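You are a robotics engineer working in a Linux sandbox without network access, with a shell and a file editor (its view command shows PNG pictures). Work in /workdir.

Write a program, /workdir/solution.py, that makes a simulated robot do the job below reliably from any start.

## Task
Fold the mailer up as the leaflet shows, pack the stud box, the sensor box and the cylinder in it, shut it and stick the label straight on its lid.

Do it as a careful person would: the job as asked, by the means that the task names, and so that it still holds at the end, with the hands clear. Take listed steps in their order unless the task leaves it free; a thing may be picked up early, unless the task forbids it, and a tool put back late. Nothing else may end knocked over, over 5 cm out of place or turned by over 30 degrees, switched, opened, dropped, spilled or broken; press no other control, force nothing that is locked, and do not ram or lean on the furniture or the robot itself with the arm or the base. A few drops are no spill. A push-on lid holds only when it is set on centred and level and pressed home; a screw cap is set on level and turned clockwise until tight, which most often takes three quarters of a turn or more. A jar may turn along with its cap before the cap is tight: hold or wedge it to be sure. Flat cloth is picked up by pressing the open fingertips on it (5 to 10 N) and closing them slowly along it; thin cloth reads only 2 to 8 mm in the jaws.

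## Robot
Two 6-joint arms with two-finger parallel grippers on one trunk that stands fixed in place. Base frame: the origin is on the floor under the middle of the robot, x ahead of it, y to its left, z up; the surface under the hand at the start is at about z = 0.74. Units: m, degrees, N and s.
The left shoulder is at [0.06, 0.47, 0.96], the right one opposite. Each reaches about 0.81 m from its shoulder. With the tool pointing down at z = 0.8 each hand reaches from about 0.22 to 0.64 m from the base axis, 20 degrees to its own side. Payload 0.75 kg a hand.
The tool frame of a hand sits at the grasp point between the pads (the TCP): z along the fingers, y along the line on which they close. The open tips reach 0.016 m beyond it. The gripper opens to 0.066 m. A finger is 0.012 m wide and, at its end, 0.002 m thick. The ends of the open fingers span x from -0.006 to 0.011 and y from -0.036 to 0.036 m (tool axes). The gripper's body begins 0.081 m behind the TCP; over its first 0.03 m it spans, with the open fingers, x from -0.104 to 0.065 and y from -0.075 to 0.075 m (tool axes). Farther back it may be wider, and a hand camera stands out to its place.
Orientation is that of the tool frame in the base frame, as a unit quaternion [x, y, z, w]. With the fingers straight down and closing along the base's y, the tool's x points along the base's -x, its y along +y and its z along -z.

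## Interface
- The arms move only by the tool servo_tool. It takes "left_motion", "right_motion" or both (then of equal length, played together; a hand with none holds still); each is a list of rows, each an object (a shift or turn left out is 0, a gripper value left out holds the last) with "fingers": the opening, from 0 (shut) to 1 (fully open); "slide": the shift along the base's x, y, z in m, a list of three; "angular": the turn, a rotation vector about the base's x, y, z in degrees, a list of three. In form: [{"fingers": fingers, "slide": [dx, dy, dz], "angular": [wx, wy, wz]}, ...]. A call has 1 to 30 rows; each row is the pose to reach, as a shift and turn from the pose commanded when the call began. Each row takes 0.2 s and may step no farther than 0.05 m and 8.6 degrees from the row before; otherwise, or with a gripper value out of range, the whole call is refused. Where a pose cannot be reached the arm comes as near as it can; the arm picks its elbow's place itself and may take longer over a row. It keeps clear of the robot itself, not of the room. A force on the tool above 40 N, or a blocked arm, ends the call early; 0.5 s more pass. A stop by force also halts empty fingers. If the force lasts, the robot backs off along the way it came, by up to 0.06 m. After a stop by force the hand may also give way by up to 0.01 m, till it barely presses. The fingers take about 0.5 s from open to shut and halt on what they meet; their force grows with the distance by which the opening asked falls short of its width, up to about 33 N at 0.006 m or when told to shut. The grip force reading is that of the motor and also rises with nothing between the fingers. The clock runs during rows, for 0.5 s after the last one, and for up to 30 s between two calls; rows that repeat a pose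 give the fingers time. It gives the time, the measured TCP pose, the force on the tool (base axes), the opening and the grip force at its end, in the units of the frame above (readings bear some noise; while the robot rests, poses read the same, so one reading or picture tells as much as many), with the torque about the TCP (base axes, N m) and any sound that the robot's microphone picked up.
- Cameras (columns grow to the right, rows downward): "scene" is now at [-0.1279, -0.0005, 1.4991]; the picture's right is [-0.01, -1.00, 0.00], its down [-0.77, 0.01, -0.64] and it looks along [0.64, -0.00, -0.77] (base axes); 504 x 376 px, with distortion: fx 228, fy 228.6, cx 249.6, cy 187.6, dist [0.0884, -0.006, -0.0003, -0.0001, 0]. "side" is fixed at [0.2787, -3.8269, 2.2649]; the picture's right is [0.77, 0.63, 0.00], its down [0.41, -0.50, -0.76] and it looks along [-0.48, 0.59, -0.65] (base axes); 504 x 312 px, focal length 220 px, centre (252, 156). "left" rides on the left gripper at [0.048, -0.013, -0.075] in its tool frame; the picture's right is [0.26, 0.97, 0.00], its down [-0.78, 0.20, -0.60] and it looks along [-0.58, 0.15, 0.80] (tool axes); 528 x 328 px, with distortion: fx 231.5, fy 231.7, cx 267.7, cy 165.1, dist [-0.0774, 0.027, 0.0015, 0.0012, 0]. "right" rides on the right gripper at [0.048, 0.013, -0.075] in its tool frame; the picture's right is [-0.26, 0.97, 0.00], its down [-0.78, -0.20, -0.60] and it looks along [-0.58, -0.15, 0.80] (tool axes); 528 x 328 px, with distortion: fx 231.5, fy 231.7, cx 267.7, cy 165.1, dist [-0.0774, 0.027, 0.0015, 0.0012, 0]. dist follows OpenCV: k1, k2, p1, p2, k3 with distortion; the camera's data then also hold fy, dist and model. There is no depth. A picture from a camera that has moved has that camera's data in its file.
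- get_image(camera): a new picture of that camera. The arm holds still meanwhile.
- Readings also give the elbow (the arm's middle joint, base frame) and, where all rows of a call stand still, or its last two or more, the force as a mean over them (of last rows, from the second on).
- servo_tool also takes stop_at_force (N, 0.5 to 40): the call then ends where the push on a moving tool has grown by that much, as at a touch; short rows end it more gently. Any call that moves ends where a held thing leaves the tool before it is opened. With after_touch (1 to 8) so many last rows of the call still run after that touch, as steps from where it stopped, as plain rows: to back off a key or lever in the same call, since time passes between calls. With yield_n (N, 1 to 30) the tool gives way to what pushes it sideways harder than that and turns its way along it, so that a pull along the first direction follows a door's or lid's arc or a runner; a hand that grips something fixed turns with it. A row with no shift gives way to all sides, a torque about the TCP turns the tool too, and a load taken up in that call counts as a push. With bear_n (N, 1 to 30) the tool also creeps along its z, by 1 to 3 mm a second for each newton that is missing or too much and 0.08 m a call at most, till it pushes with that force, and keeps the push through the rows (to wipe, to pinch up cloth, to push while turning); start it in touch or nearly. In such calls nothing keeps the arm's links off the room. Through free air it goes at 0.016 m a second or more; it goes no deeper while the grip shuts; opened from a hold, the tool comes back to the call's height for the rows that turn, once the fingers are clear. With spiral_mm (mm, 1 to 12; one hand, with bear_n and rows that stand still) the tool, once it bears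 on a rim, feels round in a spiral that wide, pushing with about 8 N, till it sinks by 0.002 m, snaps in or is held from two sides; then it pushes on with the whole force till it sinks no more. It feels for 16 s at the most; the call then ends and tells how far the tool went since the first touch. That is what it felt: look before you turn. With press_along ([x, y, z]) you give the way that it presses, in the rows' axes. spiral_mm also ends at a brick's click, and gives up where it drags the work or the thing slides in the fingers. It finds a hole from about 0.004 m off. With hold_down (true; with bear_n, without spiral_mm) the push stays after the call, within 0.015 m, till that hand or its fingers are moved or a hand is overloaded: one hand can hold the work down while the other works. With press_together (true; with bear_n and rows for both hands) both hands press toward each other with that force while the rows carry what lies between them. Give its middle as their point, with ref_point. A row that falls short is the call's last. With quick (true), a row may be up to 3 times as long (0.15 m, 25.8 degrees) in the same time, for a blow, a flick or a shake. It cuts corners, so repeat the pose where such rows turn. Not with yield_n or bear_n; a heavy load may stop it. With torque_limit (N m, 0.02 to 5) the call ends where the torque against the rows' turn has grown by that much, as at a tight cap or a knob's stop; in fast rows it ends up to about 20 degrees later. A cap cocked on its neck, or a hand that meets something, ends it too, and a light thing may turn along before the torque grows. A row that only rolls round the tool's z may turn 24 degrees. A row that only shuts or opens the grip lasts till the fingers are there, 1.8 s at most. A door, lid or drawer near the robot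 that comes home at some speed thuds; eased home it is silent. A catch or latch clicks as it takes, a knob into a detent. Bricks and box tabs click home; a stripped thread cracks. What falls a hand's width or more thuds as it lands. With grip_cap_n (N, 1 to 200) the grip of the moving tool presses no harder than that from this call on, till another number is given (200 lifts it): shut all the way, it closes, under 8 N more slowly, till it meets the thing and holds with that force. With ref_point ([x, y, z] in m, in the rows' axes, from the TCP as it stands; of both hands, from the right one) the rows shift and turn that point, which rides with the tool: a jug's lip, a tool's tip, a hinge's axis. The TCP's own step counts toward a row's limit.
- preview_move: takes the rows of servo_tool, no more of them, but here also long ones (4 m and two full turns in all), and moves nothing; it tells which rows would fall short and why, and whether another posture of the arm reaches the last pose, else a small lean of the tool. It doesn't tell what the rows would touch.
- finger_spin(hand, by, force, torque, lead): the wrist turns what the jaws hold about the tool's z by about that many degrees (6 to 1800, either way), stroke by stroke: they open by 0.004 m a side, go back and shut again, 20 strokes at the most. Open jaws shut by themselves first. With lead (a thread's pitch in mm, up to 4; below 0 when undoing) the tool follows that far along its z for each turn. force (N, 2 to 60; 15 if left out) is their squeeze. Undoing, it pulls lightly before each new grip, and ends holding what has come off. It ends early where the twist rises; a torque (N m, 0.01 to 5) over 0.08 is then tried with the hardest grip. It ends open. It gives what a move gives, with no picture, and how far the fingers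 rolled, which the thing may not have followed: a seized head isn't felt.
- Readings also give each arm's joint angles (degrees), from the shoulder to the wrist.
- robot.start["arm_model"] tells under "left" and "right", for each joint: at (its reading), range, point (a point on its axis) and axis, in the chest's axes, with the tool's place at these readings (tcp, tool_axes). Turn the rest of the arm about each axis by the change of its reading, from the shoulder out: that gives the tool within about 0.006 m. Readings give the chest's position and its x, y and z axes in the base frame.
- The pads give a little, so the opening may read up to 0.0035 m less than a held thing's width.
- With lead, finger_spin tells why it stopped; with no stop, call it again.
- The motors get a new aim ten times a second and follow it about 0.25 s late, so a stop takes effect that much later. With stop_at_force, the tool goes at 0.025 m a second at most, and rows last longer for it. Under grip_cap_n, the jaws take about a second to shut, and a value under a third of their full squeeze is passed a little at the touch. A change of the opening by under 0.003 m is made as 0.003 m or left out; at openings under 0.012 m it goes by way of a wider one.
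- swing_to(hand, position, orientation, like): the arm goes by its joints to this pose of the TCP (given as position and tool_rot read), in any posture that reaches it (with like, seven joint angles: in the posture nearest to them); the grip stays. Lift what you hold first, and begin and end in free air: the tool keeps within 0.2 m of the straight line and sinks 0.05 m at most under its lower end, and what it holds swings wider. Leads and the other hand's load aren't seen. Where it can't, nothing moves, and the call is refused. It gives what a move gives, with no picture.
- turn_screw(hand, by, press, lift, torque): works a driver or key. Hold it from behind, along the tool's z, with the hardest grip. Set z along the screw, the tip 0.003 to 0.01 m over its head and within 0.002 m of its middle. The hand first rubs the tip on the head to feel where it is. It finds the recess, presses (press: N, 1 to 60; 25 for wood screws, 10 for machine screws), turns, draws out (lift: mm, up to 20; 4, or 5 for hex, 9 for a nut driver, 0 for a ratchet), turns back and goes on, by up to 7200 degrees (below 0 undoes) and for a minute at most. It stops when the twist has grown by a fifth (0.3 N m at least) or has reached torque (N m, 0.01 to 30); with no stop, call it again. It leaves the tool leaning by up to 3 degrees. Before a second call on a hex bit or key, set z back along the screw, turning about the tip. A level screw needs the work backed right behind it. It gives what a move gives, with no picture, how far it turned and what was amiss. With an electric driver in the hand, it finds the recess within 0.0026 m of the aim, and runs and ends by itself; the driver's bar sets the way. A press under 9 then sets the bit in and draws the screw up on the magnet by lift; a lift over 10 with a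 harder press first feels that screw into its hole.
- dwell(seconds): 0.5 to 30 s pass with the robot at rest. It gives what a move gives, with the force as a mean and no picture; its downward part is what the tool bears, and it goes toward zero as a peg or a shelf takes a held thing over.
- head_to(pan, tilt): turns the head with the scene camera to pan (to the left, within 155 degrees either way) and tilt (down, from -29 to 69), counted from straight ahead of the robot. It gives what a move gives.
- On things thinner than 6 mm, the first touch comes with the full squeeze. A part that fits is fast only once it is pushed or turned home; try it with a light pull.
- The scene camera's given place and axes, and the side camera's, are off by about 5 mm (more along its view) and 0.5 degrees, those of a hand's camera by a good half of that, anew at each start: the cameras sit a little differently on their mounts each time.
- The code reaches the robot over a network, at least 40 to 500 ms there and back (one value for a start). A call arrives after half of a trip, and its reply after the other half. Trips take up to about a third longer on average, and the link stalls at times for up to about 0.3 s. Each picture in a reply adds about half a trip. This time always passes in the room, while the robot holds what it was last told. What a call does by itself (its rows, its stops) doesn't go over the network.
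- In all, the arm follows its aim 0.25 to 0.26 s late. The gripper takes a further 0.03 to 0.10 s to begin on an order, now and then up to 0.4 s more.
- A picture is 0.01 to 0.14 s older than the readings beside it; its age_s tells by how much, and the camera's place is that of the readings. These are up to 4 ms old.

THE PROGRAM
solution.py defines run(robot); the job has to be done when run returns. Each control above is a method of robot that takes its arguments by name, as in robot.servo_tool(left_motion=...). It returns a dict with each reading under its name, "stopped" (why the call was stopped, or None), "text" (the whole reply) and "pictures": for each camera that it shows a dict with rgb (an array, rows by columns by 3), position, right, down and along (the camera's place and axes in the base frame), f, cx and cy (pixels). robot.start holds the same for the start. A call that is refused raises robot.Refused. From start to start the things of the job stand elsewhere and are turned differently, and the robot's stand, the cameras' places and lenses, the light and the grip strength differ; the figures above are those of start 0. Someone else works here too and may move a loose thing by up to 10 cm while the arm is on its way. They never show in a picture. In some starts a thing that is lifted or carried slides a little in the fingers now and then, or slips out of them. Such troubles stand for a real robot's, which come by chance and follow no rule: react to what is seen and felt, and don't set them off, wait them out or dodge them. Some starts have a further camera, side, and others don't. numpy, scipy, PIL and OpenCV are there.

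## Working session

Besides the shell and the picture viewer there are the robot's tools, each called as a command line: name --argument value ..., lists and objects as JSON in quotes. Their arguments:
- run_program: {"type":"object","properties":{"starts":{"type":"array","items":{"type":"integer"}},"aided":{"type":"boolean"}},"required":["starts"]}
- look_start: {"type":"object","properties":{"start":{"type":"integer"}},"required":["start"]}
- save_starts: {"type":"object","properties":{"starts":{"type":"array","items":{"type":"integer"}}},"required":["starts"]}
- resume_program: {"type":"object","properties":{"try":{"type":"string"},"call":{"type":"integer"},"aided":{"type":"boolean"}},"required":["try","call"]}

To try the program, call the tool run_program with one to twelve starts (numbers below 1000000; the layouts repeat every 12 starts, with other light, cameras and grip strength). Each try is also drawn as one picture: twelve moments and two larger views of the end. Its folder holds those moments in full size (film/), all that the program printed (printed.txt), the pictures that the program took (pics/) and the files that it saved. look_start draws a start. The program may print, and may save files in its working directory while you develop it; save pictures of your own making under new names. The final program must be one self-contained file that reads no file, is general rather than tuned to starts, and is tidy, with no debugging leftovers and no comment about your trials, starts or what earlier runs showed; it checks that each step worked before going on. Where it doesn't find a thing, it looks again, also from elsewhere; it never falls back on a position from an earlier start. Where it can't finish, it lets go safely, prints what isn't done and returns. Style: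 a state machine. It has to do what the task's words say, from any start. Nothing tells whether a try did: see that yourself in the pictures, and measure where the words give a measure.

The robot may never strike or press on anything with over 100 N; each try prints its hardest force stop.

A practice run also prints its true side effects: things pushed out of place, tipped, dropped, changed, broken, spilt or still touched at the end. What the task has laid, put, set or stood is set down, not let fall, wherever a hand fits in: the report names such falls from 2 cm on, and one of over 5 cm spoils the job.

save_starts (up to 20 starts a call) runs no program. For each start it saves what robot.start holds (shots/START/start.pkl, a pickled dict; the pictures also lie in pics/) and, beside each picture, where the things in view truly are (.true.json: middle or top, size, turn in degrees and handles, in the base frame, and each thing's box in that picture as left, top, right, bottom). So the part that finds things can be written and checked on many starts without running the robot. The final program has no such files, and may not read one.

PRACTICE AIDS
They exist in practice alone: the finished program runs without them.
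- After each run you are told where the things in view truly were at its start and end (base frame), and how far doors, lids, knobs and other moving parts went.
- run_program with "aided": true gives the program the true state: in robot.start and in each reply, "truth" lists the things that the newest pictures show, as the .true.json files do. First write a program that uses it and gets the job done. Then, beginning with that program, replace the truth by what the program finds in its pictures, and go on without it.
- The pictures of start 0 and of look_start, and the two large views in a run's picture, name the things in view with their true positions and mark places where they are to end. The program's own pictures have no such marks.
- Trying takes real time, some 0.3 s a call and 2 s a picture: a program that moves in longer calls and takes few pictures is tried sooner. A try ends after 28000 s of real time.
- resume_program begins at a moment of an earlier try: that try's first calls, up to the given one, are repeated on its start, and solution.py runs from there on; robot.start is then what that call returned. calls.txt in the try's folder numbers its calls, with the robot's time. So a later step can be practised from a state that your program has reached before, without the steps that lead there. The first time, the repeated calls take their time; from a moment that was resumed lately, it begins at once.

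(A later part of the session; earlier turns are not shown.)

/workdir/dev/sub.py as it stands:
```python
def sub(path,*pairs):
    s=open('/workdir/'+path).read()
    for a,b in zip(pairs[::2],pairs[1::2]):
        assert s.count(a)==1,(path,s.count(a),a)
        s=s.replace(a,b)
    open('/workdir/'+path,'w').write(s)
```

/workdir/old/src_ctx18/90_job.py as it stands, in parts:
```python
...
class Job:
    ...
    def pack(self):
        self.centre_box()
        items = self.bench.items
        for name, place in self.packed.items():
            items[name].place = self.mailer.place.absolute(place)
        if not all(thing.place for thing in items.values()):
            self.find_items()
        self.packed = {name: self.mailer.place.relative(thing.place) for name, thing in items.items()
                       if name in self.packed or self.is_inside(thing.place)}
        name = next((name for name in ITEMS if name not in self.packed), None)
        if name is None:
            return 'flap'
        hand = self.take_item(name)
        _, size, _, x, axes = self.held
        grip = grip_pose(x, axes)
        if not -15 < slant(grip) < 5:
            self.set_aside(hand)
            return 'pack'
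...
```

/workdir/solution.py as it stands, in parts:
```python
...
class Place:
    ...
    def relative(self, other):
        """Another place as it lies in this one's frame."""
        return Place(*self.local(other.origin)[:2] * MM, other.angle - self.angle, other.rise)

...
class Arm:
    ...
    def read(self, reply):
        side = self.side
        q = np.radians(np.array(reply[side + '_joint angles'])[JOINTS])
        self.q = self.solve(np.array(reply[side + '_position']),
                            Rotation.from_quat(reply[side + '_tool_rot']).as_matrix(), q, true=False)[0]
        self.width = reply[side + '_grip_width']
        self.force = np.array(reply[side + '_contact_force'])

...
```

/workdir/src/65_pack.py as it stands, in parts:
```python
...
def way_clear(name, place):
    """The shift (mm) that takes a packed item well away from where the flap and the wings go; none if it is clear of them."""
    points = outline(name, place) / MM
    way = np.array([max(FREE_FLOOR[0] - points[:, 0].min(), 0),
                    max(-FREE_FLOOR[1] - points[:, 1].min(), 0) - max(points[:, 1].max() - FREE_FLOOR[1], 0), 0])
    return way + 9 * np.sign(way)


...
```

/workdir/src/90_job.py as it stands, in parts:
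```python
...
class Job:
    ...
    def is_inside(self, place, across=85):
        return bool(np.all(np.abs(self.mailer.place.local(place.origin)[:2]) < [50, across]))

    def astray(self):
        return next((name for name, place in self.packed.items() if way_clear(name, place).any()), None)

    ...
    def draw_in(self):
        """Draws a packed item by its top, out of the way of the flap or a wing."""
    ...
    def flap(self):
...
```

```bash
cd /workdir && cp -r src old/src_ctx19_drawin && sed -n 1,30p src/90_job.py && sed -n 315,340p src/90_job.py && sed -n 470,525p src/90_job.py && sed -n 680,731p src/90_job.py && sed -n 1,12p src/65_pack.py && sed -n 100,135p src/65_pack.py && cat dev/sub.py
```

```text
# ---------------------------------------------------------------- the job

WATCH_FOLDING = ([0, 225, 150], attitude(-90, 0, 15))     # from where a hand's camera sees the mailer
WATCH_BOX = ([20, 235, 150], attitude(-90, 0, 35))
WATCH_INSIDE = ([-10, 42, 170], attitude(-90))
PACKING = Place(0.355, 0.08, 0)               # where both hands reach the box best
LABELLING = Place(0.385, 0.08, 0)             # where there is most room round the shut box
LOCKED_SIDE = {'outer': 90, 'top': 83, 'inner': 97, 'front ear': 90, 'back ear': 90}
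SPRUNG_LID = {'lid': 50, 'flap': 56, 'left wing': 92, 'right wing': 92}     # as it stands with its flap outside
FALL_BACK = {'back wall': 'square up', 'front wall': 'move up', 'left lock': 'left side', 'right lock': 'right side',
             'draw in': 'pack', 'wings': 'flap', 'shut': 'flap', 'lay label': 'move box'}
MOST_VISITS, MOST_TROUBLES = 20, 5


class Job:
    """The state machine. Each state does one step, checks it, and gives the next state."""

    def __init__(self, robot):
        self.hands, self.bench = Hands(robot), Bench()
        self.eyes = Eyes(self.hands, self.bench)
        self.mailer, self.folds = self.bench.mailer, self.bench.folds
        self.left, self.right, self.both = (Hand(self.hands, self.bench, self.mailer, *sides)
                                            for sides in (['left'], ['right'], SIDES))
        self.clicks_before = {}               # for each side, the clicks that were heard before it was rolled
        self.packed = {}                      # for each item in the box, its place in the box's frame
        self.held = self.grasp = None
        self.visits, self.troubles = collections.Counter(), collections.Counter()

                hand.go(([x, 0, 34], axes), carrying=True)
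                return self.set_down(spot)
        raise Trouble('there is no room for the %s' % name)

    def is_inside(self, place, across=85):
        return bool(np.all(np.abs(self.mailer.place.local(place.origin)[:2]) < [50, across]))

    def astray(self):
        return next((name for name, place in self.packed.items() if way_clear(name, place).any()), None)

    def check_packed(self, name, berth):
        """Looks for an item where it was let go, and failing that everywhere. If it is nowhere else, it lies in the box's shade."""
        thing = self.bench.items[name]
        thing.place = self.eyes.find_item(name, [self.eyes.shoot('left')], berth)
        if not thing.place:
            self.attempt(self.find_items)
        thing.place = thing.place or berth
        if self.is_inside(thing.place):
            self.packed[name] = self.mailer.place.relative(thing.place)

    # ------------------------------------------------------------ parts of the labelling

    def label_grasp(self):
        """After a trouble a grasp with more room is sought, even if the feeder has to be nudged for it."""
        if self.troubles['take label']:
            grasp = choose_label_grasp(self.hands, self.bench, [-10, -8, 0])
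        self.put_box()
        return 'pack'

    def pack(self):
        self.centre_box()
        items = self.bench.items
        for name, place in self.packed.items():
            items[name].place = self.mailer.place.absolute(place)
        if not all(thing.place for thing in items.values()):
            self.find_items()
        self.packed.update({name: self.mailer.place.relative(thing.place) for name, thing in items.items()
                            if self.is_inside(thing.place)})
        if self.astray() and self.visits['draw in'] < 4:
            return 'draw in'
        name = next((name for name in ITEMS if name not in self.packed), None)
        if name is None:
            return 'flap'
        hand = self.take_item(name)
        _, size, _, x, axes = self.held
        grip = grip_pose(x, axes)
        if not -15 < slant(grip) < 5:
            self.set_aside(hand)
            return 'pack'
        hand.go(([x, 0, 38], axes), carrying=True)
        items[name].place = None
        self.look()
        berth, axes = choose_berth(name, self.packed, grip)
        self.left.go(*way_into_box(self.left, berth, axes), speed=150, carrying=True)
        slid, sunk = self.eyes.find_held(size, hand.side, grip)
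        point = berth + [-np.sign(axes[0, 0] * grip[1][0, 0]) * slid, 0, -min(sunk, 0) / 2]
        self.left.go((point + [0, 0, 20], axes), carrying=True)
        self.left.settle()
        self.left.go((point + [0, 0, 8], axes), (point + [6, 0, 4], axes), (point + [6, 0, 0], axes), speed=40)
        self.release_item(self.left, 7)
        self.check_packed(name, self.mailer.place.absolute(Place(8 * MM, berth[1] * MM, 0, CARD * MM)))
        return 'pack'

    def draw_in(self):
        """Draws a packed item by its top, out of the way of the flap or a wing."""
        name = self.astray()
        place = self.packed[name]
        way, y = way_clear(name, place), place.y / MM
        top = Place(place.x, place.y, 0, (floor_under(name, y, self.packed) + ITEMS[name][2] - CARD) * MM)
        hand, axes = self.left.at(Thing(self.mailer.place.absolute(top))), attitude(0, -5, -y / 5)
        hand.travel([0, 0, 85], axes, 0)
        hand.pin(0, 0, axes, 0, load=[0, 0, -5])
        hand.drag(way)
        hand.back_off(40)
        self.left.travel(*WATCH_INSIDE, 66)
        self.look()
        self.check_packed(name, self.mailer.place.absolute(place.shifted(*way[:2] * MM, 0)))
        return 'pack'

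    def flap(self):
        self.look(self.both, lid=self.folds['lid'])
        if self.folds['lid'] > 64:
    def put_back(self):
        """Sets a held item down where it was taken from; one that has slipped out has to be found anew."""
        if not self.held:
            return
        name, _, place, x, axes = self.held
        self.left.relax()
        if self.gripped_size(name):
            self.left.at(Thing(place)).travel([x, 0, 34], axes, carrying=True)
            return self.set_down(place)
        below = Place(*self.left.arm.tip()[:2], self.mailer.place.angle, CARD * MM)
        self.bench.items[name].place, self.held, self.left.arm.cargo = None, None, NO_CARGO
        if self.is_locked('right') and self.is_inside(below, 70):
            self.left.travel(*WATCH_INSIDE, 66)
            self.check_packed(name, below)

    def free(self, hand):
        """Lets go and draws back, unless the hand holds the label."""
        if not (self.grasp and self.grasp.side == hand.side):
            self.attempt(hand.relax, lambda: hand.grip(min(hand.opening() + 25, 66)), lambda: hand.back_off(70))

    def let_go(self):
        self.attempt(self.put_back, self.put_back)
        for hand in sorted((self.left, self.right), key=Hand.opening, reverse=True):
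            self.free(hand)

    def look_anew(self):
        if self.mailer.place and not self.grasp:
            self.look(self.both, **{name: self.folds[name] for name in list(PANELS)[1:] if name not in self.bench.locked})

    def give_up(self):
        self.grasp = None
        self.attempt(self.let_go, self.rest)
        undone = ['the mailer is not folded up'] * (not self.is_locked('right'))
        undone += ['the %s is not packed' % name for name in ITEMS if name not in self.packed]
        undone += ['the lid is not shut'] * (not self.visits['take label']) + ['the label is not stuck on']
        print('not done: ' + '; '.join(undone))
        return 'done'

    def step(self, state):
        """Runs one state. After a trouble the hands let go and an earlier state takes over, but only so often."""
        self.visits[state] += 1
        try:
            if self.visits[state] > MOST_VISITS:
                raise Trouble('there is no headway')
            return getattr(self, state.replace(' ', '_'))()
        except (Trouble, self.hands.robot.Refused) as trouble:
            print('%s: %s' % (state, trouble))
        self.troubles[state] += 1
        if self.troubles[state] > MOST_TROUBLES:
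            return self.give_up()
        self.attempt(self.let_go, self.look_anew)
        return FALL_BACK.get(state, state)


# ---------------------------------------------------------------- the things to pack

BERTHS = {'stud box': (-4, 0), 'sensor box': (52, -13), 'cylinder': (-56, 13)}     # Y in the mailer, and the hand's lean
GRIP_HEIGHT = 6.5                             # of the fingertips over an item's underside
FREE_FLOOR = (-48, 81)                        # the least X and the most Y that flap and wings leave to the items
OPEN_BENCH = Place(0.40, 0.38, 0)             # where the left hand takes an item most easily
Held = collections.namedtuple('Held', 'name size place x axes')     # an item, where it was taken from, and how


def outline(name, place):
            and distance_to_items(hand.bench, name, spot) > 35
            and gaps(*hand.arm.spheres(postures, 66 * MM), hand.bench.blocks([name, 'bench', *PANELS])).min() > 8 * MM)


def floor_under(name, y, packed):
    """The height (mm) at which an item comes to lie at a place along the box: on top of whatever was packed there before it."""
    floor, width = CARD, ITEMS[name][1]
    for other in itertools.takewhile(lambda other: other != name, packed):
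        across = outline(other, packed[other])[:, 1] / MM
        if across.min() < y + width / 2 - 6 and across.max() > y - width / 2 + 6:
            floor = CARD + ITEMS[other][2]
    return floor


def choose_berth(name, packed, grip):
    """The fingertips' point and the tool axes that set a held item in its berth."""
    y, lean = BERTHS[name]
    axes = attitude(0, slant(grip), lean)
    offset = axes @ (grip[0] - TIP) / MM
    height = floor_under(name, y, packed) + GRIP_HEIGHT - 0.5 + ITEMS[name][1] / 2 * np.sin(np.radians(abs(lean)))
    return np.array([4 - offset[0], y, height]), axes


def way_clear(name, place):
    """The shift (mm) that takes a packed item well away from where the flap and the wings go; none if it is clear of them."""
    points = outline(name, place) / MM
    way = np.array([max(FREE_FLOOR[0] - points[:, 0].min(), 0),
                    max(-FREE_FLOOR[1] - points[:, 1].min(), 0) - max(points[:, 1].max() - FREE_FLOOR[1], 0), 0])
    return way + 9 * np.sign(way)


def way_into_box(hand, berth, axes):
    """Steps that keep a held item low, and the wrist clear of the lid's wing, till it is over its berth."""
    (x0, y0, _), (x, y, _) = hand.where(), berth
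    return [([x0, max(y0, 275), 40], hand.axes())] + [(point, axes) for point in (
        [x - 10, 275, 40], [x - 10, 160, 42], [x - 8, 145, 95], [x, y, 95])]
def sub(path,*pairs):
    s=open('/workdir/'+path).read()
    for a,b in zip(pairs[::2],pairs[1::2]):
        assert s.count(a)==1,(path,s.count(a),a)
        s=s.replace(a,b)
    open('/workdir/'+path,'w').write(s)
```

```bash
cd /workdir && diff old/src_ctx18/65_pack.py src/65_pack.py >/dev/null; cp old/src_ctx18/65_pack.py src/65_pack.py && python3 - <<'E'
import sys,re; sys.path.insert(0,'dev')
from sub import sub
s=open('src/90_job.py').read()
a=s.index("    def draw_in(self):"); b=s.index("    def flap(self):")
open('src/90_job.py','w').write(s[:a]+s[b:])
sub('src/90_job.py',
"             'draw in': 'pack', 'wings'","             'wings'",
'''    def astray(self):
        return next((name for name, place in self.packed.items() if way_clear(name, place).any()), None)

''','',
'''        if self.astray() and self.visits['draw in'] < 4:
            return 'draw in'
''','',
'''        self.packed.update({name: self.mailer.place.relative(thing.place) for name, thing in items.items()
                            if self.is_inside(thing.place)})
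''','''        self.packed = {name: self.mailer.place.relative(thing.place) for name, thing in items.items()
                       if name in self.packed or self.is_inside(thing.place)}
''')
E
diff -r old/src_ctx18 src; cat src/*.py > solution.py; python3 -m pyflakes solution.py 2>&1 | head; timeout 550 python3 dev/dry.py all 0 1 4 7 2>&1 | tail -20
```

```text
diff -r old/src_ctx18/30_view.py src/30_view.py
9c9
< TINTS = {'card': (0.14, 0.40), 'plain': (0.015, 0.13), 'orange': (0.1, 1.0)}
---
> TINTS = {'card': (0.14, 0.40), 'plain': (0.015, 0.16), 'orange': (0.1, 1.0)}
80c80,81
<         return inside * np.clip((self.gray - (30 if name == 'plain' else 16) * (self.tint > -0.02)) / 12, 0, 1) * self.clear
---
>         too_dark = np.where((name == 'plain') & (self.tint < high), 30, 16) * (self.tint > -0.02)
>         return inside * np.clip((self.gray - np.float32(too_dark)) / 12, 0, 1) * self.clear
diff -r old/src_ctx18/60_fold.py src/60_fold.py
247c247
< def seat_side_wall(hand, force=15):
---
> def seat_side_wall(hand, force=20):
diff -r old/src_ctx18/90_job.py src/90_job.py
321a322,331
>     def check_packed(self, name, berth):
>         """Looks for an item where it was let go, and failing that everywhere. If it is nowhere else, it lies in the box's shade."""
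>         thing = self.bench.items[name]
>         thing.place = self.eyes.find_item(name, [self.eyes.shoot('left')], berth)
>         if not thing.place:
>             self.attempt(self.find_items)
>         thing.place = thing.place or berth
>         if self.is_inside(thing.place):
>             self.packed[name] = self.mailer.place.relative(thing.place)
> 
489,490c499
<         there = self.mailer.place.absolute(Place(8 * MM, berth[1] * MM, 0, CARD * MM))
<         self.packed[name] = self.mailer.place.relative(self.eyes.find_item(name, [self.eyes.shoot(hand.side)], there) or there)
---
>         self.check_packed(name, self.mailer.place.absolute(Place(8 * MM, berth[1] * MM, 0, CARD * MM)))
660,661c669,672
<         self.bench.items[name].place = below if self.is_locked('right') and self.is_inside(below, 70) else None
<         self.held, self.left.arm.cargo = None, NO_CARGO
---
>         self.bench.items[name].place, self.held, self.left.arm.cargo = None, None, NO_CARGO
>         if self.is_locked('right') and self.is_inside(below, 70):
>             self.left.travel(*WATCH_INSIDE, 66)
>             self.check_packed(name, below)
python3.13: No module named pyflakes
0 26 t=869
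1 27 t=880
4 25 t=849
7 25 t=848
   step.take_label right right base n=3 min -10
   pack.set_aside left left base n=1 min -1
```

```bash
cd /workdir && grep -n "def find_items" -A22 src/90_job.py && grep -n "def attempt" -A12 src/90_job.py && cat dev/check.py && head -c 1800 solution.py && grep -n "open(\|truth\|pickle\|imwrite\|start 1\|TODO" solution.py
```

```text
61:    def find_items(self):
62-        """Looks over the bench, and into the box, for the items that are not packed."""
63-        items = {name: self.bench.items[name] for name in ('sensor box', 'stud box', 'cylinder') if name not in self.packed}
64-        for thing in items.values():
65-            thing.place = None
66-        for where in ('left', 'box', 'right') if self.is_locked('right') else SIDES:
67-            if where == 'box':
68-                self.left.travel(*WATCH_INSIDE, 66)
69-                area = [self.eyes.shoot('left')], self.mailer.place.shifted(0, 0, 0, CARD * MM), (32, 72)
70-            else:
71-                area = self.overview(where), Place(0.42, 0.26 * SIGN[where], 0), (216, 344)
72-            for name, thing in items.items():
73-                thing.place = thing.place or self.eyes.find_item(name, *area)
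74-            if all(thing.place for thing in items.values()):
75-                return
76-            self.rest()
77-        raise Trouble('the %s is not to be seen' % next(name for name, thing in items.items() if not thing.place))
78-
79-    def look(self, hand=None, **expected):
80-        """Looks at the mailer, from the side if a hand is given. `expected` names the folds that should have changed."""
81-        expected = {name.replace('_', ' '): angle for name, angle in expected.items()}
82-        changed = {name: self.folds[name] for name in expected}
83-        self.folds.update(expected)
653:    def attempt(self, *actions):
654-        """Runs each of the actions, whatever becomes of the others."""
655-        for action in actions:
656-            with contextlib.suppress(Trouble, self.hands.robot.Refused):
657-                action()
658-
659-    def put_back(self):
660-        """Sets a held item down where it was taken from; one that has slipped out has to be found anew."""
661-        if not self.held:
662-            return
663-        name, _, place, x, axes = self.held
664-        self.left.relax()
665-        if self.gripped_size(name):
import sys,glob,json,re,numpy as np,cv2
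def proj(j,p):
    R=np.array([j['right'],j['down'],j['along']]); X=R@(np.array(p)-j['position']); return int(j['cx']+j['f']*X[0]/X[2]),int(j['cy']+j['f']*X[1]/X[2])
def crop(f,w,h,s,at=(.355,.08,.78)):
    im=cv2.imread(f); j=json.load(open(f[:-4]+'.json')); u,v=proj(j,at)
    im=cv2.copyMakeBorder(im,400,400,400,400,0)[v+400-h//2:v+400+h//2,u+400-w//2:u+400+w//2]
    im=np.clip(im*(200/np.percentile(im,99)),0,255).astype(np.uint8)
    return cv2.resize(im,None,fx=s,fy=s,interpolation=cv2.INTER_CUBIC)
A,B=[],[]
for d in sorted(glob.glob('runs/%s_start*'%sys.argv[1])):
    P=sorted(glob.glob(d+'/pics/*.png'),key=lambda f:int(re.search(r'(\d+)_\w+\.png',f)[1])); K=[f.split('_')[-1][:-4] for f in P]
    def orange(f):
        im=crop(f,70,50,1).astype(float); return ((im[...,2]>2.2*im[...,1])&(im[...,2]>80)).sum()
    last=max(i for i,f in enumerate(P) if K[i]=='scene' and orange(f)>25)
    single=max(i for i in range(last) if K[i]=='left' and K[i-1]!='scene')
    a=cv2.resize(cv2.imread(P[single]),(320,200)); a=np.clip(a*(220/np.percentile(a,99)),0,255).astype(np.uint8)
    t=np.hstack([a,cv2.resize(crop(P[last],100,80,3),(250,200))]); cv2.putText(t,d[-3:],(4,16),0,.6,(0,255,255),2); A.append(t)
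    t=np.hstack([cv2.resize(crop(P[-3],96,72,3),(266,200)),cv2.resize(crop(P[-1],260,200,1),(260,200))]); cv2.putText(t,d[-3:],(4,16),0,.6,(0,255,255),2); B.append(t)
for T,n in((A,'packed'),(B,'finished')):
    T+=[T[0]*0]*(-len(T)%3); cv2.imwrite('pics/%s.png'%n,np.vstack([np.hstack(T[i:i+3]) for i in range(0,len(T),3)]))
"""Folds a roll-end mailer, packs three items in it, shuts it and sticks the label on its lid.

The arms and cameras are first calibrated on the flat blank. From then on a model of the mailer (its place and the angle
of each fold) is fitted to the pictures after every step, and the hands are moved in the mailer's own frame: in mm, with
X toward the lid and Y toward the hand's side. The state machine is the class Job, at the end of the file.
"""
import collections
import contextlib
import copy
import functools
import itertools
import re

import numpy as np
import cv2
from scipy.spatial.transform import Rotation

SIDES = ('left', 'right')
SIGN = {'left': 1, 'right': -1}
MM = 0.001
TABLE = 0.74                                  # height of the bench top
DOWN = np.diag([-1.0, 1.0, -1.0])             # tool axes with the fingers straight down
TIP = np.array([3.3, 0.0, 16.0]) * MM         # middle of the fingertips in the tool frame
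FULL_OPENING = 0.066


class Trouble(Exception):
    """A step that cannot be finished."""


def rot(axis, degrees):
    return spin(np.radians(degrees) * np.eye(3)['xyz'.index(axis)])


def spin(vector):
    return cv2.Rodrigues(np.asarray(vector, float))[0]


def unspin(matrix):
    return Rotation.from_matrix(matrix).as_rotvec()


def unit(v):
    v = np.asarray(v, float)
    return v / (np.linalg.norm(v, axis=-1, keepdims=True) + 1e-12)


def wrap(degrees, period=360):
    return (degrees + period / 2) % period - period / 2


def attitude(yaw, lean_x=0.0, lean_y=0.0):
    """Tool axes: fingers down, turned by yaw, the wrist leaning toward +x and +y (degrees)."""
    return spin(np.radians([-lean_y, lean_x, 0.0])) @ rot('z', yaw) @ DOWN


def pointing(along, camera_side):
    """Tool axes with the fingers along one direction and the hand camera 
```

```bash
cd /workdir && cp solution.py old/final_v3.py && md5sum solution.py
```

```text
afc9bef50e34b051ab099c4cc47f88aa  solution.py
```

run_program --starts '[192,193,194,195,196,197,198,199,200,201,202,203]'

```text
start 192: the program ran to its end; ended at 1298 s after 652 calls; force stops 0; side effects: none; picture: runs/107_start192/film.png
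truly, at the start (base frame, m): mailer middle [0.329, 0.059, 0.741], turned -108.0 degrees; stud box middle [0.405, 0.331, 0.749], turned 165.0 degrees; mailer inside top [0.333, 0.058, 0.743], turned -108.0 degrees; sensor box middle [0.588, 0.24, 0.748], turned -63.0 degrees; cylinder middle [0.439, 0.439, 0.748], turned 104.0 degrees; label middle [0.444, -0.253, 0.815], turned -125.0 degrees; mailer left inner wall middle [0.391, 0.249, 0.741], turned to 0.0 degrees (shut 90.0, open 0.0); mailer right outer wall middle [0.289, -0.064, 0.741], turned to -0.0 degrees (shut 90.0, open 0.0); mailer right wall top middle [0.278, -0.098, 0.741], turned to 0.0 degrees (shut 90.0, open 0.0); mailer right front ear middle [0.209, -0.028, 0.741], turned to -0.0 degrees (shut 90.0, open 0.0); mailer left wall top middle [0.38, 0.216, 0.741], turned to 0.0 degrees (shut 90.0, open 0.0); mailer right back ear middle [0.374, -0.082, 0.741], turned to 0.0 degrees (shut 90.0, open 0.0); mailer right inner wall middle [0.267, -0.13, 0.741], turned to 0.0 degrees (shut 90.0, open 0.0); mailer front wall middle [0.246, 0.086, 0.741], turned to 0.0 degrees (shut 90.0, open 0.0); mailer back wall middle [0.413, 0.032, 0.741], turned to -0.0 degrees (shut 90.0, open 0.0); mailer left outer wall middle [0.369, 0.183, 0.741], turned to -0.0 degrees (shut 90.0, open 0.0)
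truly, at the end (base frame, m): mailer middle [0.355, 0.076, 0.741], turned -89.0 degrees; mailer inside top [0.359, 0.076, 0.743], turned -89.0 degrees; label middle [0.354, 0.055, 0.804], turned -88.0 degrees; mailer left wall top middle [0.354, 0.171, 0.804], turned to 91.5 degrees (shut 90.0, open 0.0); label feeder middle [0.48, -0.279, 0.777], turned -125.0 degrees; mailer left outer wall middle [0.354, 0.174, 0.773], turned to 89.6 degrees (shut 90.0, open 0.0); mailer left inner wall middle [0.354, 0.167, 0.773], turned to 87.9 degrees (shut 90.0, open 0.0); mailer left lid wing middle [0.355, 0.161, 0.779], turned to 95.1 degrees (shut 90.0, open 0.0); orange sensor plug middle [0.531, -0.573, 0.765], turned -90.0 degrees; orange sensor plug middle [0.531, -0.627, 0.765], turned -90.0 degrees; mailer lid middle [0.356, 0.076, 0.802], turned to 91.5 degrees (shut 90.0, open 0.0); mailer front wall middle [0.298, 0.075, 0.773], turned to 89.4 degrees (shut 90.0, open 0.0); mailer back wall middle [0.411, 0.076, 0.773], turned to 90.9 degrees (shut 90.0, open 0.0)
truly, parts that move: mailer left inner wall turns from 90 (shut) to 0 (open) degrees: 0 at the start, -3.7 to 110.1 on the way, 87.9 at the end; mailer right outer wall turns from 90 (shut) to 0 (open) degrees: -0 at the start, -0 to 90.4 on the way, 89.6 at the end; mailer right wall top turns from 90 (shut) to 0 (open) degrees: 0 at the start, 0 to 99.5 on the way, 90.5 at the end; mailer right front ear turns from 90 (shut) to 0 (open) degrees: -0 at the start, -38 to 152.1 on the way, 89.5 at the end; mailer left wall top turns from 90 (shut) to 0 (open) degrees: 0 at the start, -1.7 to 98.6 on the way, 91.5 at the end; mailer right back ear turns from 90 (shut) to 0 (open) degrees: 0 at the start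, -15.9 to 140.8 on the way, 89.5 at the end; mailer right inner wall turns from 90 (shut) to 0 (open) degrees: 0 at the start, -5.4 to 110.7 on the way, 88.9 at the end; mailer front wall turns from 90 (shut) to 0 (open) degrees: 0 at the start, 0 to 150.9 on the way, 89.4 at the end

start 193: the program ran to its end; ended at 1324 s after 740 calls; force stops 0; side effects: none; picture: runs/107_start193/film.png
truly, at the start (base frame, m): mailer middle [0.325, 0.04, 0.741], turned -77.0 degrees; stud box middle [0.446, 0.344, 0.749], turned 151.0 degrees; mailer inside top [0.329, 0.041, 0.743], turned -77.0 degrees; sensor box middle [0.436, 0.257, 0.748], turned -176.0 degrees; cylinder middle [0.215, 0.376, 0.748], turned -56.0 degrees; label middle [0.409, -0.29, 0.815], turned -105.0 degrees; mailer right outer wall middle [0.355, -0.087, 0.741], turned to -0.0 degrees (shut 90.0, open 0.0); mailer right wall top middle [0.363, -0.121, 0.741], turned to 0.0 degrees (shut 90.0, open 0.0); mailer right back ear middle [0.437, -0.057, 0.741], turned to 0.0 degrees (shut 90.0, open 0.0); mailer right inner wall middle [0.37, -0.154, 0.741], turned to 0.0 degrees (shut 90.0, open 0.0); mailer right front ear middle [0.268, -0.097, 0.741], turned to -0.0 degrees (shut 90.0, open 0.0); mailer back wall middle [0.411, 0.06, 0.741], turned to -0.0 degrees (shut 90.0, open 0.0); mailer front wall middle [0.239, 0.02, 0.741], turned to 0.0 degrees (shut 90.0, open 0.0); mailer right lid wing middle [0.52, -0.027, 0.741], turned to 0.0 degrees (shut 90.0, open 0.0); mailer lid middle [0.495, 0.08, 0.741], turned to -0.0 degrees (shut 90.0, open 0.0); label feeder middle [0.452, -0.301, 0.777], turned -105.0 degrees
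truly, at the end (base frame, m): mailer middle [0.339, 0.085, 0.741], turned -95.0 degrees; mailer inside top [0.343, 0.084, 0.743], turned -95.0 degrees; label middle [0.333, 0.064, 0.804], turned -96.0 degrees; label feeder middle [0.452, -0.301, 0.777], turned -105.0 degrees; mailer left wall top middle [0.348, 0.18, 0.805], turned to 90.0 degrees (shut 90.0, open 0.0); mailer left outer wall middle [0.348, 0.183, 0.773], turned to 89.6 degrees (shut 90.0, open 0.0); mailer left inner wall middle [0.347, 0.176, 0.774], turned to 89.4 degrees (shut 90.0, open 0.0); mailer left lid wing middle [0.348, 0.169, 0.779], turned to 95.5 degrees (shut 90.0, open 0.0); orange sensor plug middle [0.482, -0.673, 0.765], turned -90.0 degrees; mailer lid middle [0.339, 0.085, 0.802], turned to 91.5 degrees (shut 90.0, open 0.0); mailer front wall middle [0.282, 0.09, 0.773], turned to 89.4 degrees (shut 90.0, open 0.0); yellow sensor lead middle [0.567, -0.6, 0.754]; orange sensor plug middle [0.482, -0.727, 0.765], turned -90.0 degrees
truly, parts that move: mailer right outer wall turns from 90 (shut) to 0 (open) degrees: -0 at the start, -0 to 90.4 on the way, 89.6 at the end; mailer right wall top turns from 90 (shut) to 0 (open) degrees: 0 at the start, -3.7 to 98.8 on the way, 91.2 at the end; mailer right back ear turns from 90 (shut) to 0 (open) degrees: 0 at the start, -23.2 to 139.5 on the way, 89.5 at the end; mailer right inner wall turns from 90 (shut) to 0 (open) degrees: 0 at the start, -0.2 to 108.7 on the way, 88.1 at the end; mailer right front ear turns from 90 (shut) to 0 (open) degrees: -0 at the start, -38.9 to 147.6 on the way, 89.5 at the end; mailer back wall turns from 90 (shut) to 0 (open) degrees: -0 at the start, -0 to 131.3 on the way, 90.9 at the end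; mailer front wall turns from 90 (shut) to 0 (open) degrees: 0 at the start, 0 to 151.1 on the way, 89.4 at the end; mailer right lid wing turns from 90 (shut) to 0 (open) degrees: 0 at the start, -4.7 to 172 on the way, 95.5 at the end
pack: a move was cut short (out of reach)

start 194: the program ran to its end; ended at 1367 s after 718 calls; force stops 0; side effects: none; picture: runs/107_start194/film.png
truly, at the start (base frame, m): mailer middle [0.291, 0.009, 0.741], turned -95.0 degrees; stud box middle [0.233, 0.347, 0.749], turned -79.0 degrees; mailer inside top [0.295, 0.009, 0.743], turned -95.0 degrees; sensor box middle [0.373, 0.317, 0.748], turned -90.0 degrees; cylinder middle [0.52, 0.319, 0.748], turned 50.0 degrees; label middle [0.449, -0.286, 0.815], turned -99.0 degrees; mailer back wall middle [0.379, 0.001, 0.741], turned to -0.0 degrees (shut 90.0, open 0.0); mailer right back ear middle [0.366, -0.119, 0.741], turned to 0.0 degrees (shut 90.0, open 0.0); mailer right outer wall middle [0.279, -0.121, 0.741], turned to -0.0 degrees (shut 90.0, open 0.0); mailer right lid wing middle [0.455, -0.117, 0.741], turned to 0.0 degrees (shut 90.0, open 0.0); mailer lid middle [0.465, -0.007, 0.741], turned to -0.0 degrees (shut 90.0, open 0.0); mailer right wall top middle [0.276, -0.155, 0.741], turned to 0.0 degrees (shut 90.0, open 0.0); mailer right inner wall middle [0.272, -0.189, 0.741], turned to 0.0 degrees (shut 90.0, open 0.0); mailer front wall middle [0.204, 0.017, 0.741], turned to 0.0 degrees (shut 90.0, open 0.0); mailer left back ear middle [0.389, 0.12, 0.741], turned to 0.0 degrees (shut 90.0, open 0.0); mailer left outer wall middle [0.303, 0.138, 0.741], turned to -0.0 degrees (shut 90.0, open 0.0)
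truly, at the end (base frame, m): mailer middle [0.348, 0.089, 0.741], turned -91.0 degrees; mailer inside top [0.352, 0.089, 0.743], turned -91.0 degrees; label middle [0.347, 0.068, 0.804], turned -92.0 degrees; mailer left wall top middle [0.35, 0.184, 0.805], turned to 89.4 degrees (shut 90.0, open 0.0); mailer left outer wall middle [0.35, 0.187, 0.773], turned to 89.6 degrees (shut 90.0, open 0.0); label feeder middle [0.493, -0.293, 0.777], turned -99.0 degrees; mailer left lid wing middle [0.351, 0.173, 0.779], turned to 95.2 degrees (shut 90.0, open 0.0); mailer lid middle [0.348, 0.089, 0.802], turned to 91.5 degrees (shut 90.0, open 0.0); mailer front wall middle [0.291, 0.09, 0.773], turned to 89.4 degrees (shut 90.0, open 0.0); mailer back wall middle [0.404, 0.088, 0.773], turned to 90.9 degrees (shut 90.0, open 0.0)
truly, parts that move: mailer back wall turns from 90 (shut) to 0 (open) degrees: -0 at the start, -0 to 132.4 on the way, 90.9 at the end; mailer right back ear turns from 90 (shut) to 0 (open) degrees: 0 at the start, -24.4 to 137.5 on the way, 89.5 at the end; mailer right outer wall turns from 90 (shut) to 0 (open) degrees: -0 at the start, -0.1 to 90.4 on the way, 89.6 at the end; mailer right lid wing turns from 90 (shut) to 0 (open) degrees: 0 at the start, -1.8 to 172 on the way, 95.2 at the end; mailer lid turns from 90 (shut) to 0 (open) degrees: -0 at the start, -81 to 91.5 on the way, 91.5 at the end; mailer right wall top turns from 90 (shut) to 0 (open) degrees: 0 at the start, -3.8 to 99 on the way, 92 at the end; mailer right inner wall turns from 90 (shut) to 0 (open) degrees: 0 at the start, 0 to 109.2 on the way, 87.3 at the end; mailer front wall turns from 90 (shut) to 0 (open) degrees: 0 at the start, 0 to 152.9 on the way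, 89.4 at the end

start 195: the program ran to its end; ended at 1247 s after 706 calls; force stops 0; side effects: none; picture: runs/107_start195/film.png
truly, at the start (base frame, m): mailer middle [0.295, 0.027, 0.741], turned -82.0 degrees; stud box middle [0.331, 0.475, 0.749], turned 17.0 degrees; mailer inside top [0.299, 0.028, 0.743], turned -82.0 degrees; sensor box middle [0.39, 0.317, 0.748], turned 6.0 degrees; cylinder middle [0.604, 0.239, 0.748], turned -170.0 degrees; label middle [0.482, -0.269, 0.815], turned -108.0 degrees; mailer left inner wall middle [0.266, 0.224, 0.741], turned to 0.0 degrees (shut 90.0, open 0.0); mailer right outer wall middle [0.314, -0.101, 0.741], turned to -0.0 degrees (shut 90.0, open 0.0); mailer right front ear middle [0.227, -0.104, 0.741], turned to -0.0 degrees (shut 90.0, open 0.0); mailer right wall top middle [0.319, -0.136, 0.741], turned to 0.0 degrees (shut 90.0, open 0.0); mailer left wall top middle [0.271, 0.19, 0.741], turned to 0.0 degrees (shut 90.0, open 0.0); mailer front wall middle [0.208, 0.014, 0.741], turned to 0.0 degrees (shut 90.0, open 0.0); mailer right back ear middle [0.398, -0.079, 0.741], turned to 0.0 degrees (shut 90.0, open 0.0); mailer right inner wall middle [0.324, -0.17, 0.741], turned to 0.0 degrees (shut 90.0, open 0.0); mailer left back ear middle [0.363, 0.159, 0.741], turned to 0.0 degrees (shut 90.0, open 0.0); mailer back wall middle [0.382, 0.04, 0.741], turned to -0.0 degrees (shut 90.0, open 0.0)
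truly, at the end (base frame, m): mailer middle [0.352, 0.079, 0.741], turned -95.0 degrees; mailer inside top [0.356, 0.079, 0.743], turned -95.0 degrees; label middle [0.346, 0.061, 0.804], turned -96.0 degrees; mailer left wall top middle [0.36, 0.174, 0.805], turned to 90.1 degrees (shut 90.0, open 0.0); mailer left outer wall middle [0.36, 0.178, 0.773], turned to 89.6 degrees (shut 90.0, open 0.0); mailer left lid wing middle [0.36, 0.164, 0.779], turned to 95.5 degrees (shut 90.0, open 0.0); label feeder middle [0.525, -0.283, 0.777], turned -108.0 degrees; orange sensor plug middle [0.532, -0.573, 0.765], turned -90.0 degrees; mailer lid middle [0.352, 0.079, 0.802], turned to 91.5 degrees (shut 90.0, open 0.0); mailer front wall middle [0.295, 0.084, 0.773], turned to 89.4 degrees (shut 90.0, open 0.0); mailer back wall middle [0.408, 0.075, 0.773], turned to 90.9 degrees (shut 90.0, open 0.0)
truly, parts that move: mailer left inner wall turns from 90 (shut) to 0 (open) degrees: 0 at the start, -0.1 to 109.3 on the way, 89.2 at the end; mailer right outer wall turns from 90 (shut) to 0 (open) degrees: -0 at the start, -0 to 90.4 on the way, 89.6 at the end; mailer right front ear turns from 90 (shut) to 0 (open) degrees: -0 at the start, -37.5 to 149 on the way, 89.5 at the end; mailer right wall top turns from 90 (shut) to 0 (open) degrees: 0 at the start, -0.1 to 99.3 on the way, 91.9 at the end; mailer left wall top turns from 90 (shut) to 0 (open) degrees: 0 at the start, -2.9 to 97.7 on the way, 90.1 at the end; mailer front wall turns from 90 (shut) to 0 (open) degrees: 0 at the start, 0 to 150.8 on the way, 89.4 at the end; mailer right back ear turns from 90 (shut) to 0 (open) degrees: 0 at the start, -24.8 to 140.1 on the way, 89.5 at the end; mailer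 right inner wall turns from 90 (shut) to 0 (open) degrees: 0 at the start, -0.9 to 108.4 on the way, 87.4 at the end
pack: a move was cut short (stopped in row 13 (left hand): the held thing left the tool; the commanded pose is now the measured one)

start 196: the program ran to its end; ended at 1405 s after 664 calls; force stops 0; side effects: none; picture: runs/107_start196/film.png
truly, at the start (base frame, m): mailer middle [0.293, 0.146, 0.741], turned -59.0 degrees; stud box middle [0.257, 0.369, 0.749], turned -54.0 degrees; mailer inside top [0.296, 0.148, 0.743], turned -59.0 degrees; sensor box middle [0.321, 0.484, 0.748], turned 52.0 degrees; cylinder middle [0.541, 0.376, 0.748], turned -81.0 degrees; label middle [0.262, -0.262, 0.815], turned -103.0 degrees; mailer right front ear middle [0.28, -0.001, 0.741], turned to -0.0 degrees (shut 90.0, open 0.0); mailer right outer wall middle [0.359, 0.034, 0.741], turned to -0.0 degrees (shut 90.0, open 0.0); mailer front wall middle [0.217, 0.101, 0.741], turned to 0.0 degrees (shut 90.0, open 0.0); mailer right wall top middle [0.377, 0.004, 0.741], turned to 0.0 degrees (shut 90.0, open 0.0); mailer right inner wall middle [0.395, -0.025, 0.741], turned to 0.0 degrees (shut 90.0, open 0.0); mailer right back ear middle [0.428, 0.087, 0.741], turned to 0.0 degrees (shut 90.0, open 0.0); mailer back wall middle [0.368, 0.191, 0.741], turned to -0.0 degrees (shut 90.0, open 0.0); mailer left outer wall middle [0.226, 0.258, 0.741], turned to -0.0 degrees (shut 90.0, open 0.0); mailer right lid wing middle [0.499, 0.141, 0.741], turned to 0.0 degrees (shut 90.0, open 0.0); mailer lid middle [0.442, 0.235, 0.741], turned to -0.0 degrees (shut 90.0, open 0.0)
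truly, at the end (base frame, m): mailer middle [0.35, 0.077, 0.741], turned -87.0 degrees; label middle [0.352, 0.058, 0.804], turned -86.0 degrees; label feeder middle [0.305, -0.272, 0.777], turned -103.0 degrees; mailer left wall top middle [0.346, 0.172, 0.804], turned to 91.7 degrees (shut 90.0, open 0.0); mailer left outer wall middle [0.346, 0.176, 0.773], turned to 89.6 degrees (shut 90.0, open 0.0); orange sensor plug middle [0.531, -0.523, 0.765], turned -90.0 degrees; mailer left inner wall middle [0.346, 0.168, 0.773], turned to 87.6 degrees (shut 90.0, open 0.0); mailer left lid wing middle [0.347, 0.162, 0.779], turned to 95.7 degrees (shut 90.0, open 0.0); orange sensor plug middle [0.531, -0.577, 0.765], turned -90.0 degrees; mailer lid middle [0.351, 0.077, 0.802], turned to 91.5 degrees (shut 90.0, open 0.0); mailer front wall middle [0.294, 0.074, 0.773], turned to 89.4 degrees (shut 90.0, open 0.0); mailer back wall middle [0.406, 0.08, 0.773], turned to 90.9 degrees (shut 90.0, open 0.0); yellow sensor lead middle [0.617, -0.55, 0.754]; orange sensor plug middle [0.531, -0.723, 0.765], turned -90.0 degrees
truly, parts that move: mailer right front ear turns from 90 (shut) to 0 (open) degrees: -0 at the start, -35 to 148.6 on the way, 89.5 at the end; mailer right outer wall turns from 90 (shut) to 0 (open) degrees: -0 at the start, -0 to 90.4 on the way, 89.6 at the end; mailer front wall turns from 90 (shut) to 0 (open) degrees: 0 at the start, 0 to 150.2 on the way, 89.4 at the end; mailer right wall top turns from 90 (shut) to 0 (open) degrees: 0 at the start, 0 to 99.4 on the way, 93.2 at the end; mailer right inner wall turns from 90 (shut) to 0 (open) degrees: 0 at the start, -4.7 to 109.8 on the way, 86.2 at the end; mailer right back ear turns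 from 90 (shut) to 0 (open) degrees: 0 at the start, -42.4 to 141.7 on the way, 89.5 at the end; mailer back wall turns from 90 (shut) to 0 (open) degrees: -0 at the start, -0 to 130.9 on the way, 90.9 at the end; mailer left outer wall turns from 90 (shut) to 0 (open) degrees: -0 at the start, -0 to 91.6 on the way, 89.6 at the end
pack: a move was cut short (stopped in row 8 (left hand): the held thing left the tool; the commanded pose is now the measured one)

start 197: the program ran to its end; ended at 1381 s after 652 calls; force stops 1, the hardest at 40 N; side effects: none; picture: runs/107_start197/film.png
truly, at the start (base frame, m): mailer middle [0.357, 0.131, 0.741], turned -115.0 degrees; stud box middle [0.568, 0.302, 0.749], turned 151.0 degrees; mailer inside top [0.361, 0.129, 0.743], turned -115.0 degrees; sensor box middle [0.306, 0.442, 0.748], turned 177.0 degrees; cylinder middle [0.535, 0.471, 0.748], turned -60.0 degrees; label middle [0.393, -0.263, 0.815], turned -88.0 degrees; mailer right outer wall middle [0.302, 0.013, 0.741], turned to -0.0 degrees (shut 90.0, open 0.0); mailer right wall top middle [0.287, -0.018, 0.741], turned to 0.0 degrees (shut 90.0, open 0.0); mailer right front ear middle [0.228, 0.059, 0.741], turned to -0.0 degrees (shut 90.0, open 0.0); mailer right inner wall middle [0.273, -0.049, 0.741], turned to 0.0 degrees (shut 90.0, open 0.0); mailer right back ear middle [0.385, -0.014, 0.741], turned to 0.0 degrees (shut 90.0, open 0.0); mailer front wall middle [0.278, 0.168, 0.741], turned to 0.0 degrees (shut 90.0, open 0.0); mailer back wall middle [0.437, 0.094, 0.741], turned to -0.0 degrees (shut 90.0, open 0.0); mailer right lid wing middle [0.469, -0.043, 0.741], turned to 0.0 degrees (shut 90.0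, open 0.0); mailer left inner wall middle [0.442, 0.311, 0.741], turned to 0.0 degrees (shut 90.0, open 0.0); mailer left front ear middle [0.33, 0.277, 0.741], turned to -0.0 degrees (shut 90.0, open 0.0)
truly, at the end (base frame, m): mailer middle [0.346, 0.068, 0.741], turned -85.0 degrees; stud box middle [0.352, 0.062, 0.752], turned -174.0 degrees; mailer inside top [0.35, 0.068, 0.743], turned -85.0 degrees; label middle [0.35, 0.049, 0.804], turned -85.0 degrees; label feeder middle [0.438, -0.261, 0.777], turned -88.0 degrees; mailer left wall top middle [0.339, 0.163, 0.804], turned to 90.7 degrees (shut 90.0, open 0.0); mailer left outer wall middle [0.338, 0.166, 0.773], turned to 89.6 degrees (shut 90.0, open 0.0); mailer left inner wall middle [0.339, 0.159, 0.773], turned to 88.6 degrees (shut 90.0, open 0.0); mailer left lid wing middle [0.341, 0.152, 0.779], turned to 95.6 degrees (shut 90.0, open 0.0); orange sensor plug middle [0.581, -0.523, 0.765], turned -90.0 degrees; orange sensor plug middle [0.581, -0.577, 0.765], turned -90.0 degrees; mailer lid middle [0.347, 0.068, 0.802], turned to 91.5 degrees (shut 90.0, open 0.0); mailer front wall middle [0.289, 0.063, 0.773], turned to 89.4 degrees (shut 90.0, open 0.0); mailer tuck flap middle [0.292, 0.063, 0.772], turned to 88.1 degrees (shut 90.0, open 0.0); orange sensor plug middle [0.581, -0.623, 0.765], turned -90.0 degrees; mailer back wall middle [0.402, 0.072, 0.773], turned to 90.9 degrees (shut 90.0, open 0.0)
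truly, parts that move: mailer right outer wall turns from 90 (shut) to 0 (open) degrees: -0 at the start, -0.1 to 90.4 on the way, 89.6 at the end; mailer right wall top turns from 90 (shut) to 0 (open) degrees: 0 at the start, -3.6 to 98.1 on the way, 89.2 at the end; mailer right front ear turns from 90 (shut) to 0 (open) degrees: -0 at the start, -27.7 to 155.2 on the way, 89.5 at the end; mailer right inner wall turns from 90 (shut) to 0 (open) degrees: 0 at the start, -0.6 to 109.6 on the way, 90.2 at the end; mailer right back ear turns from 90 (shut) to 0 (open) degrees: 0 at the start, -22.2 to 138 on the way, 89.5 at the end; mailer front wall turns from 90 (shut) to 0 (open) degrees: 0 at the start, 0 to 148 on the way, 89.4 at the end; mailer back wall turns from 90 (shut) to 0 (open) degrees: -0 at the start, -0 to 133.9 on the way, 90.9 at the end; mailer right lid wing turns from 90 (shut) to 0 (open) degrees: 0 at the start, 0 to 172 on the way, 95.5 at the end

start 198: the program ran to its end; ended at 1307 s after 747 calls; force stops 0; side effects: spares label is still touched; picture: runs/107_start198/film.png
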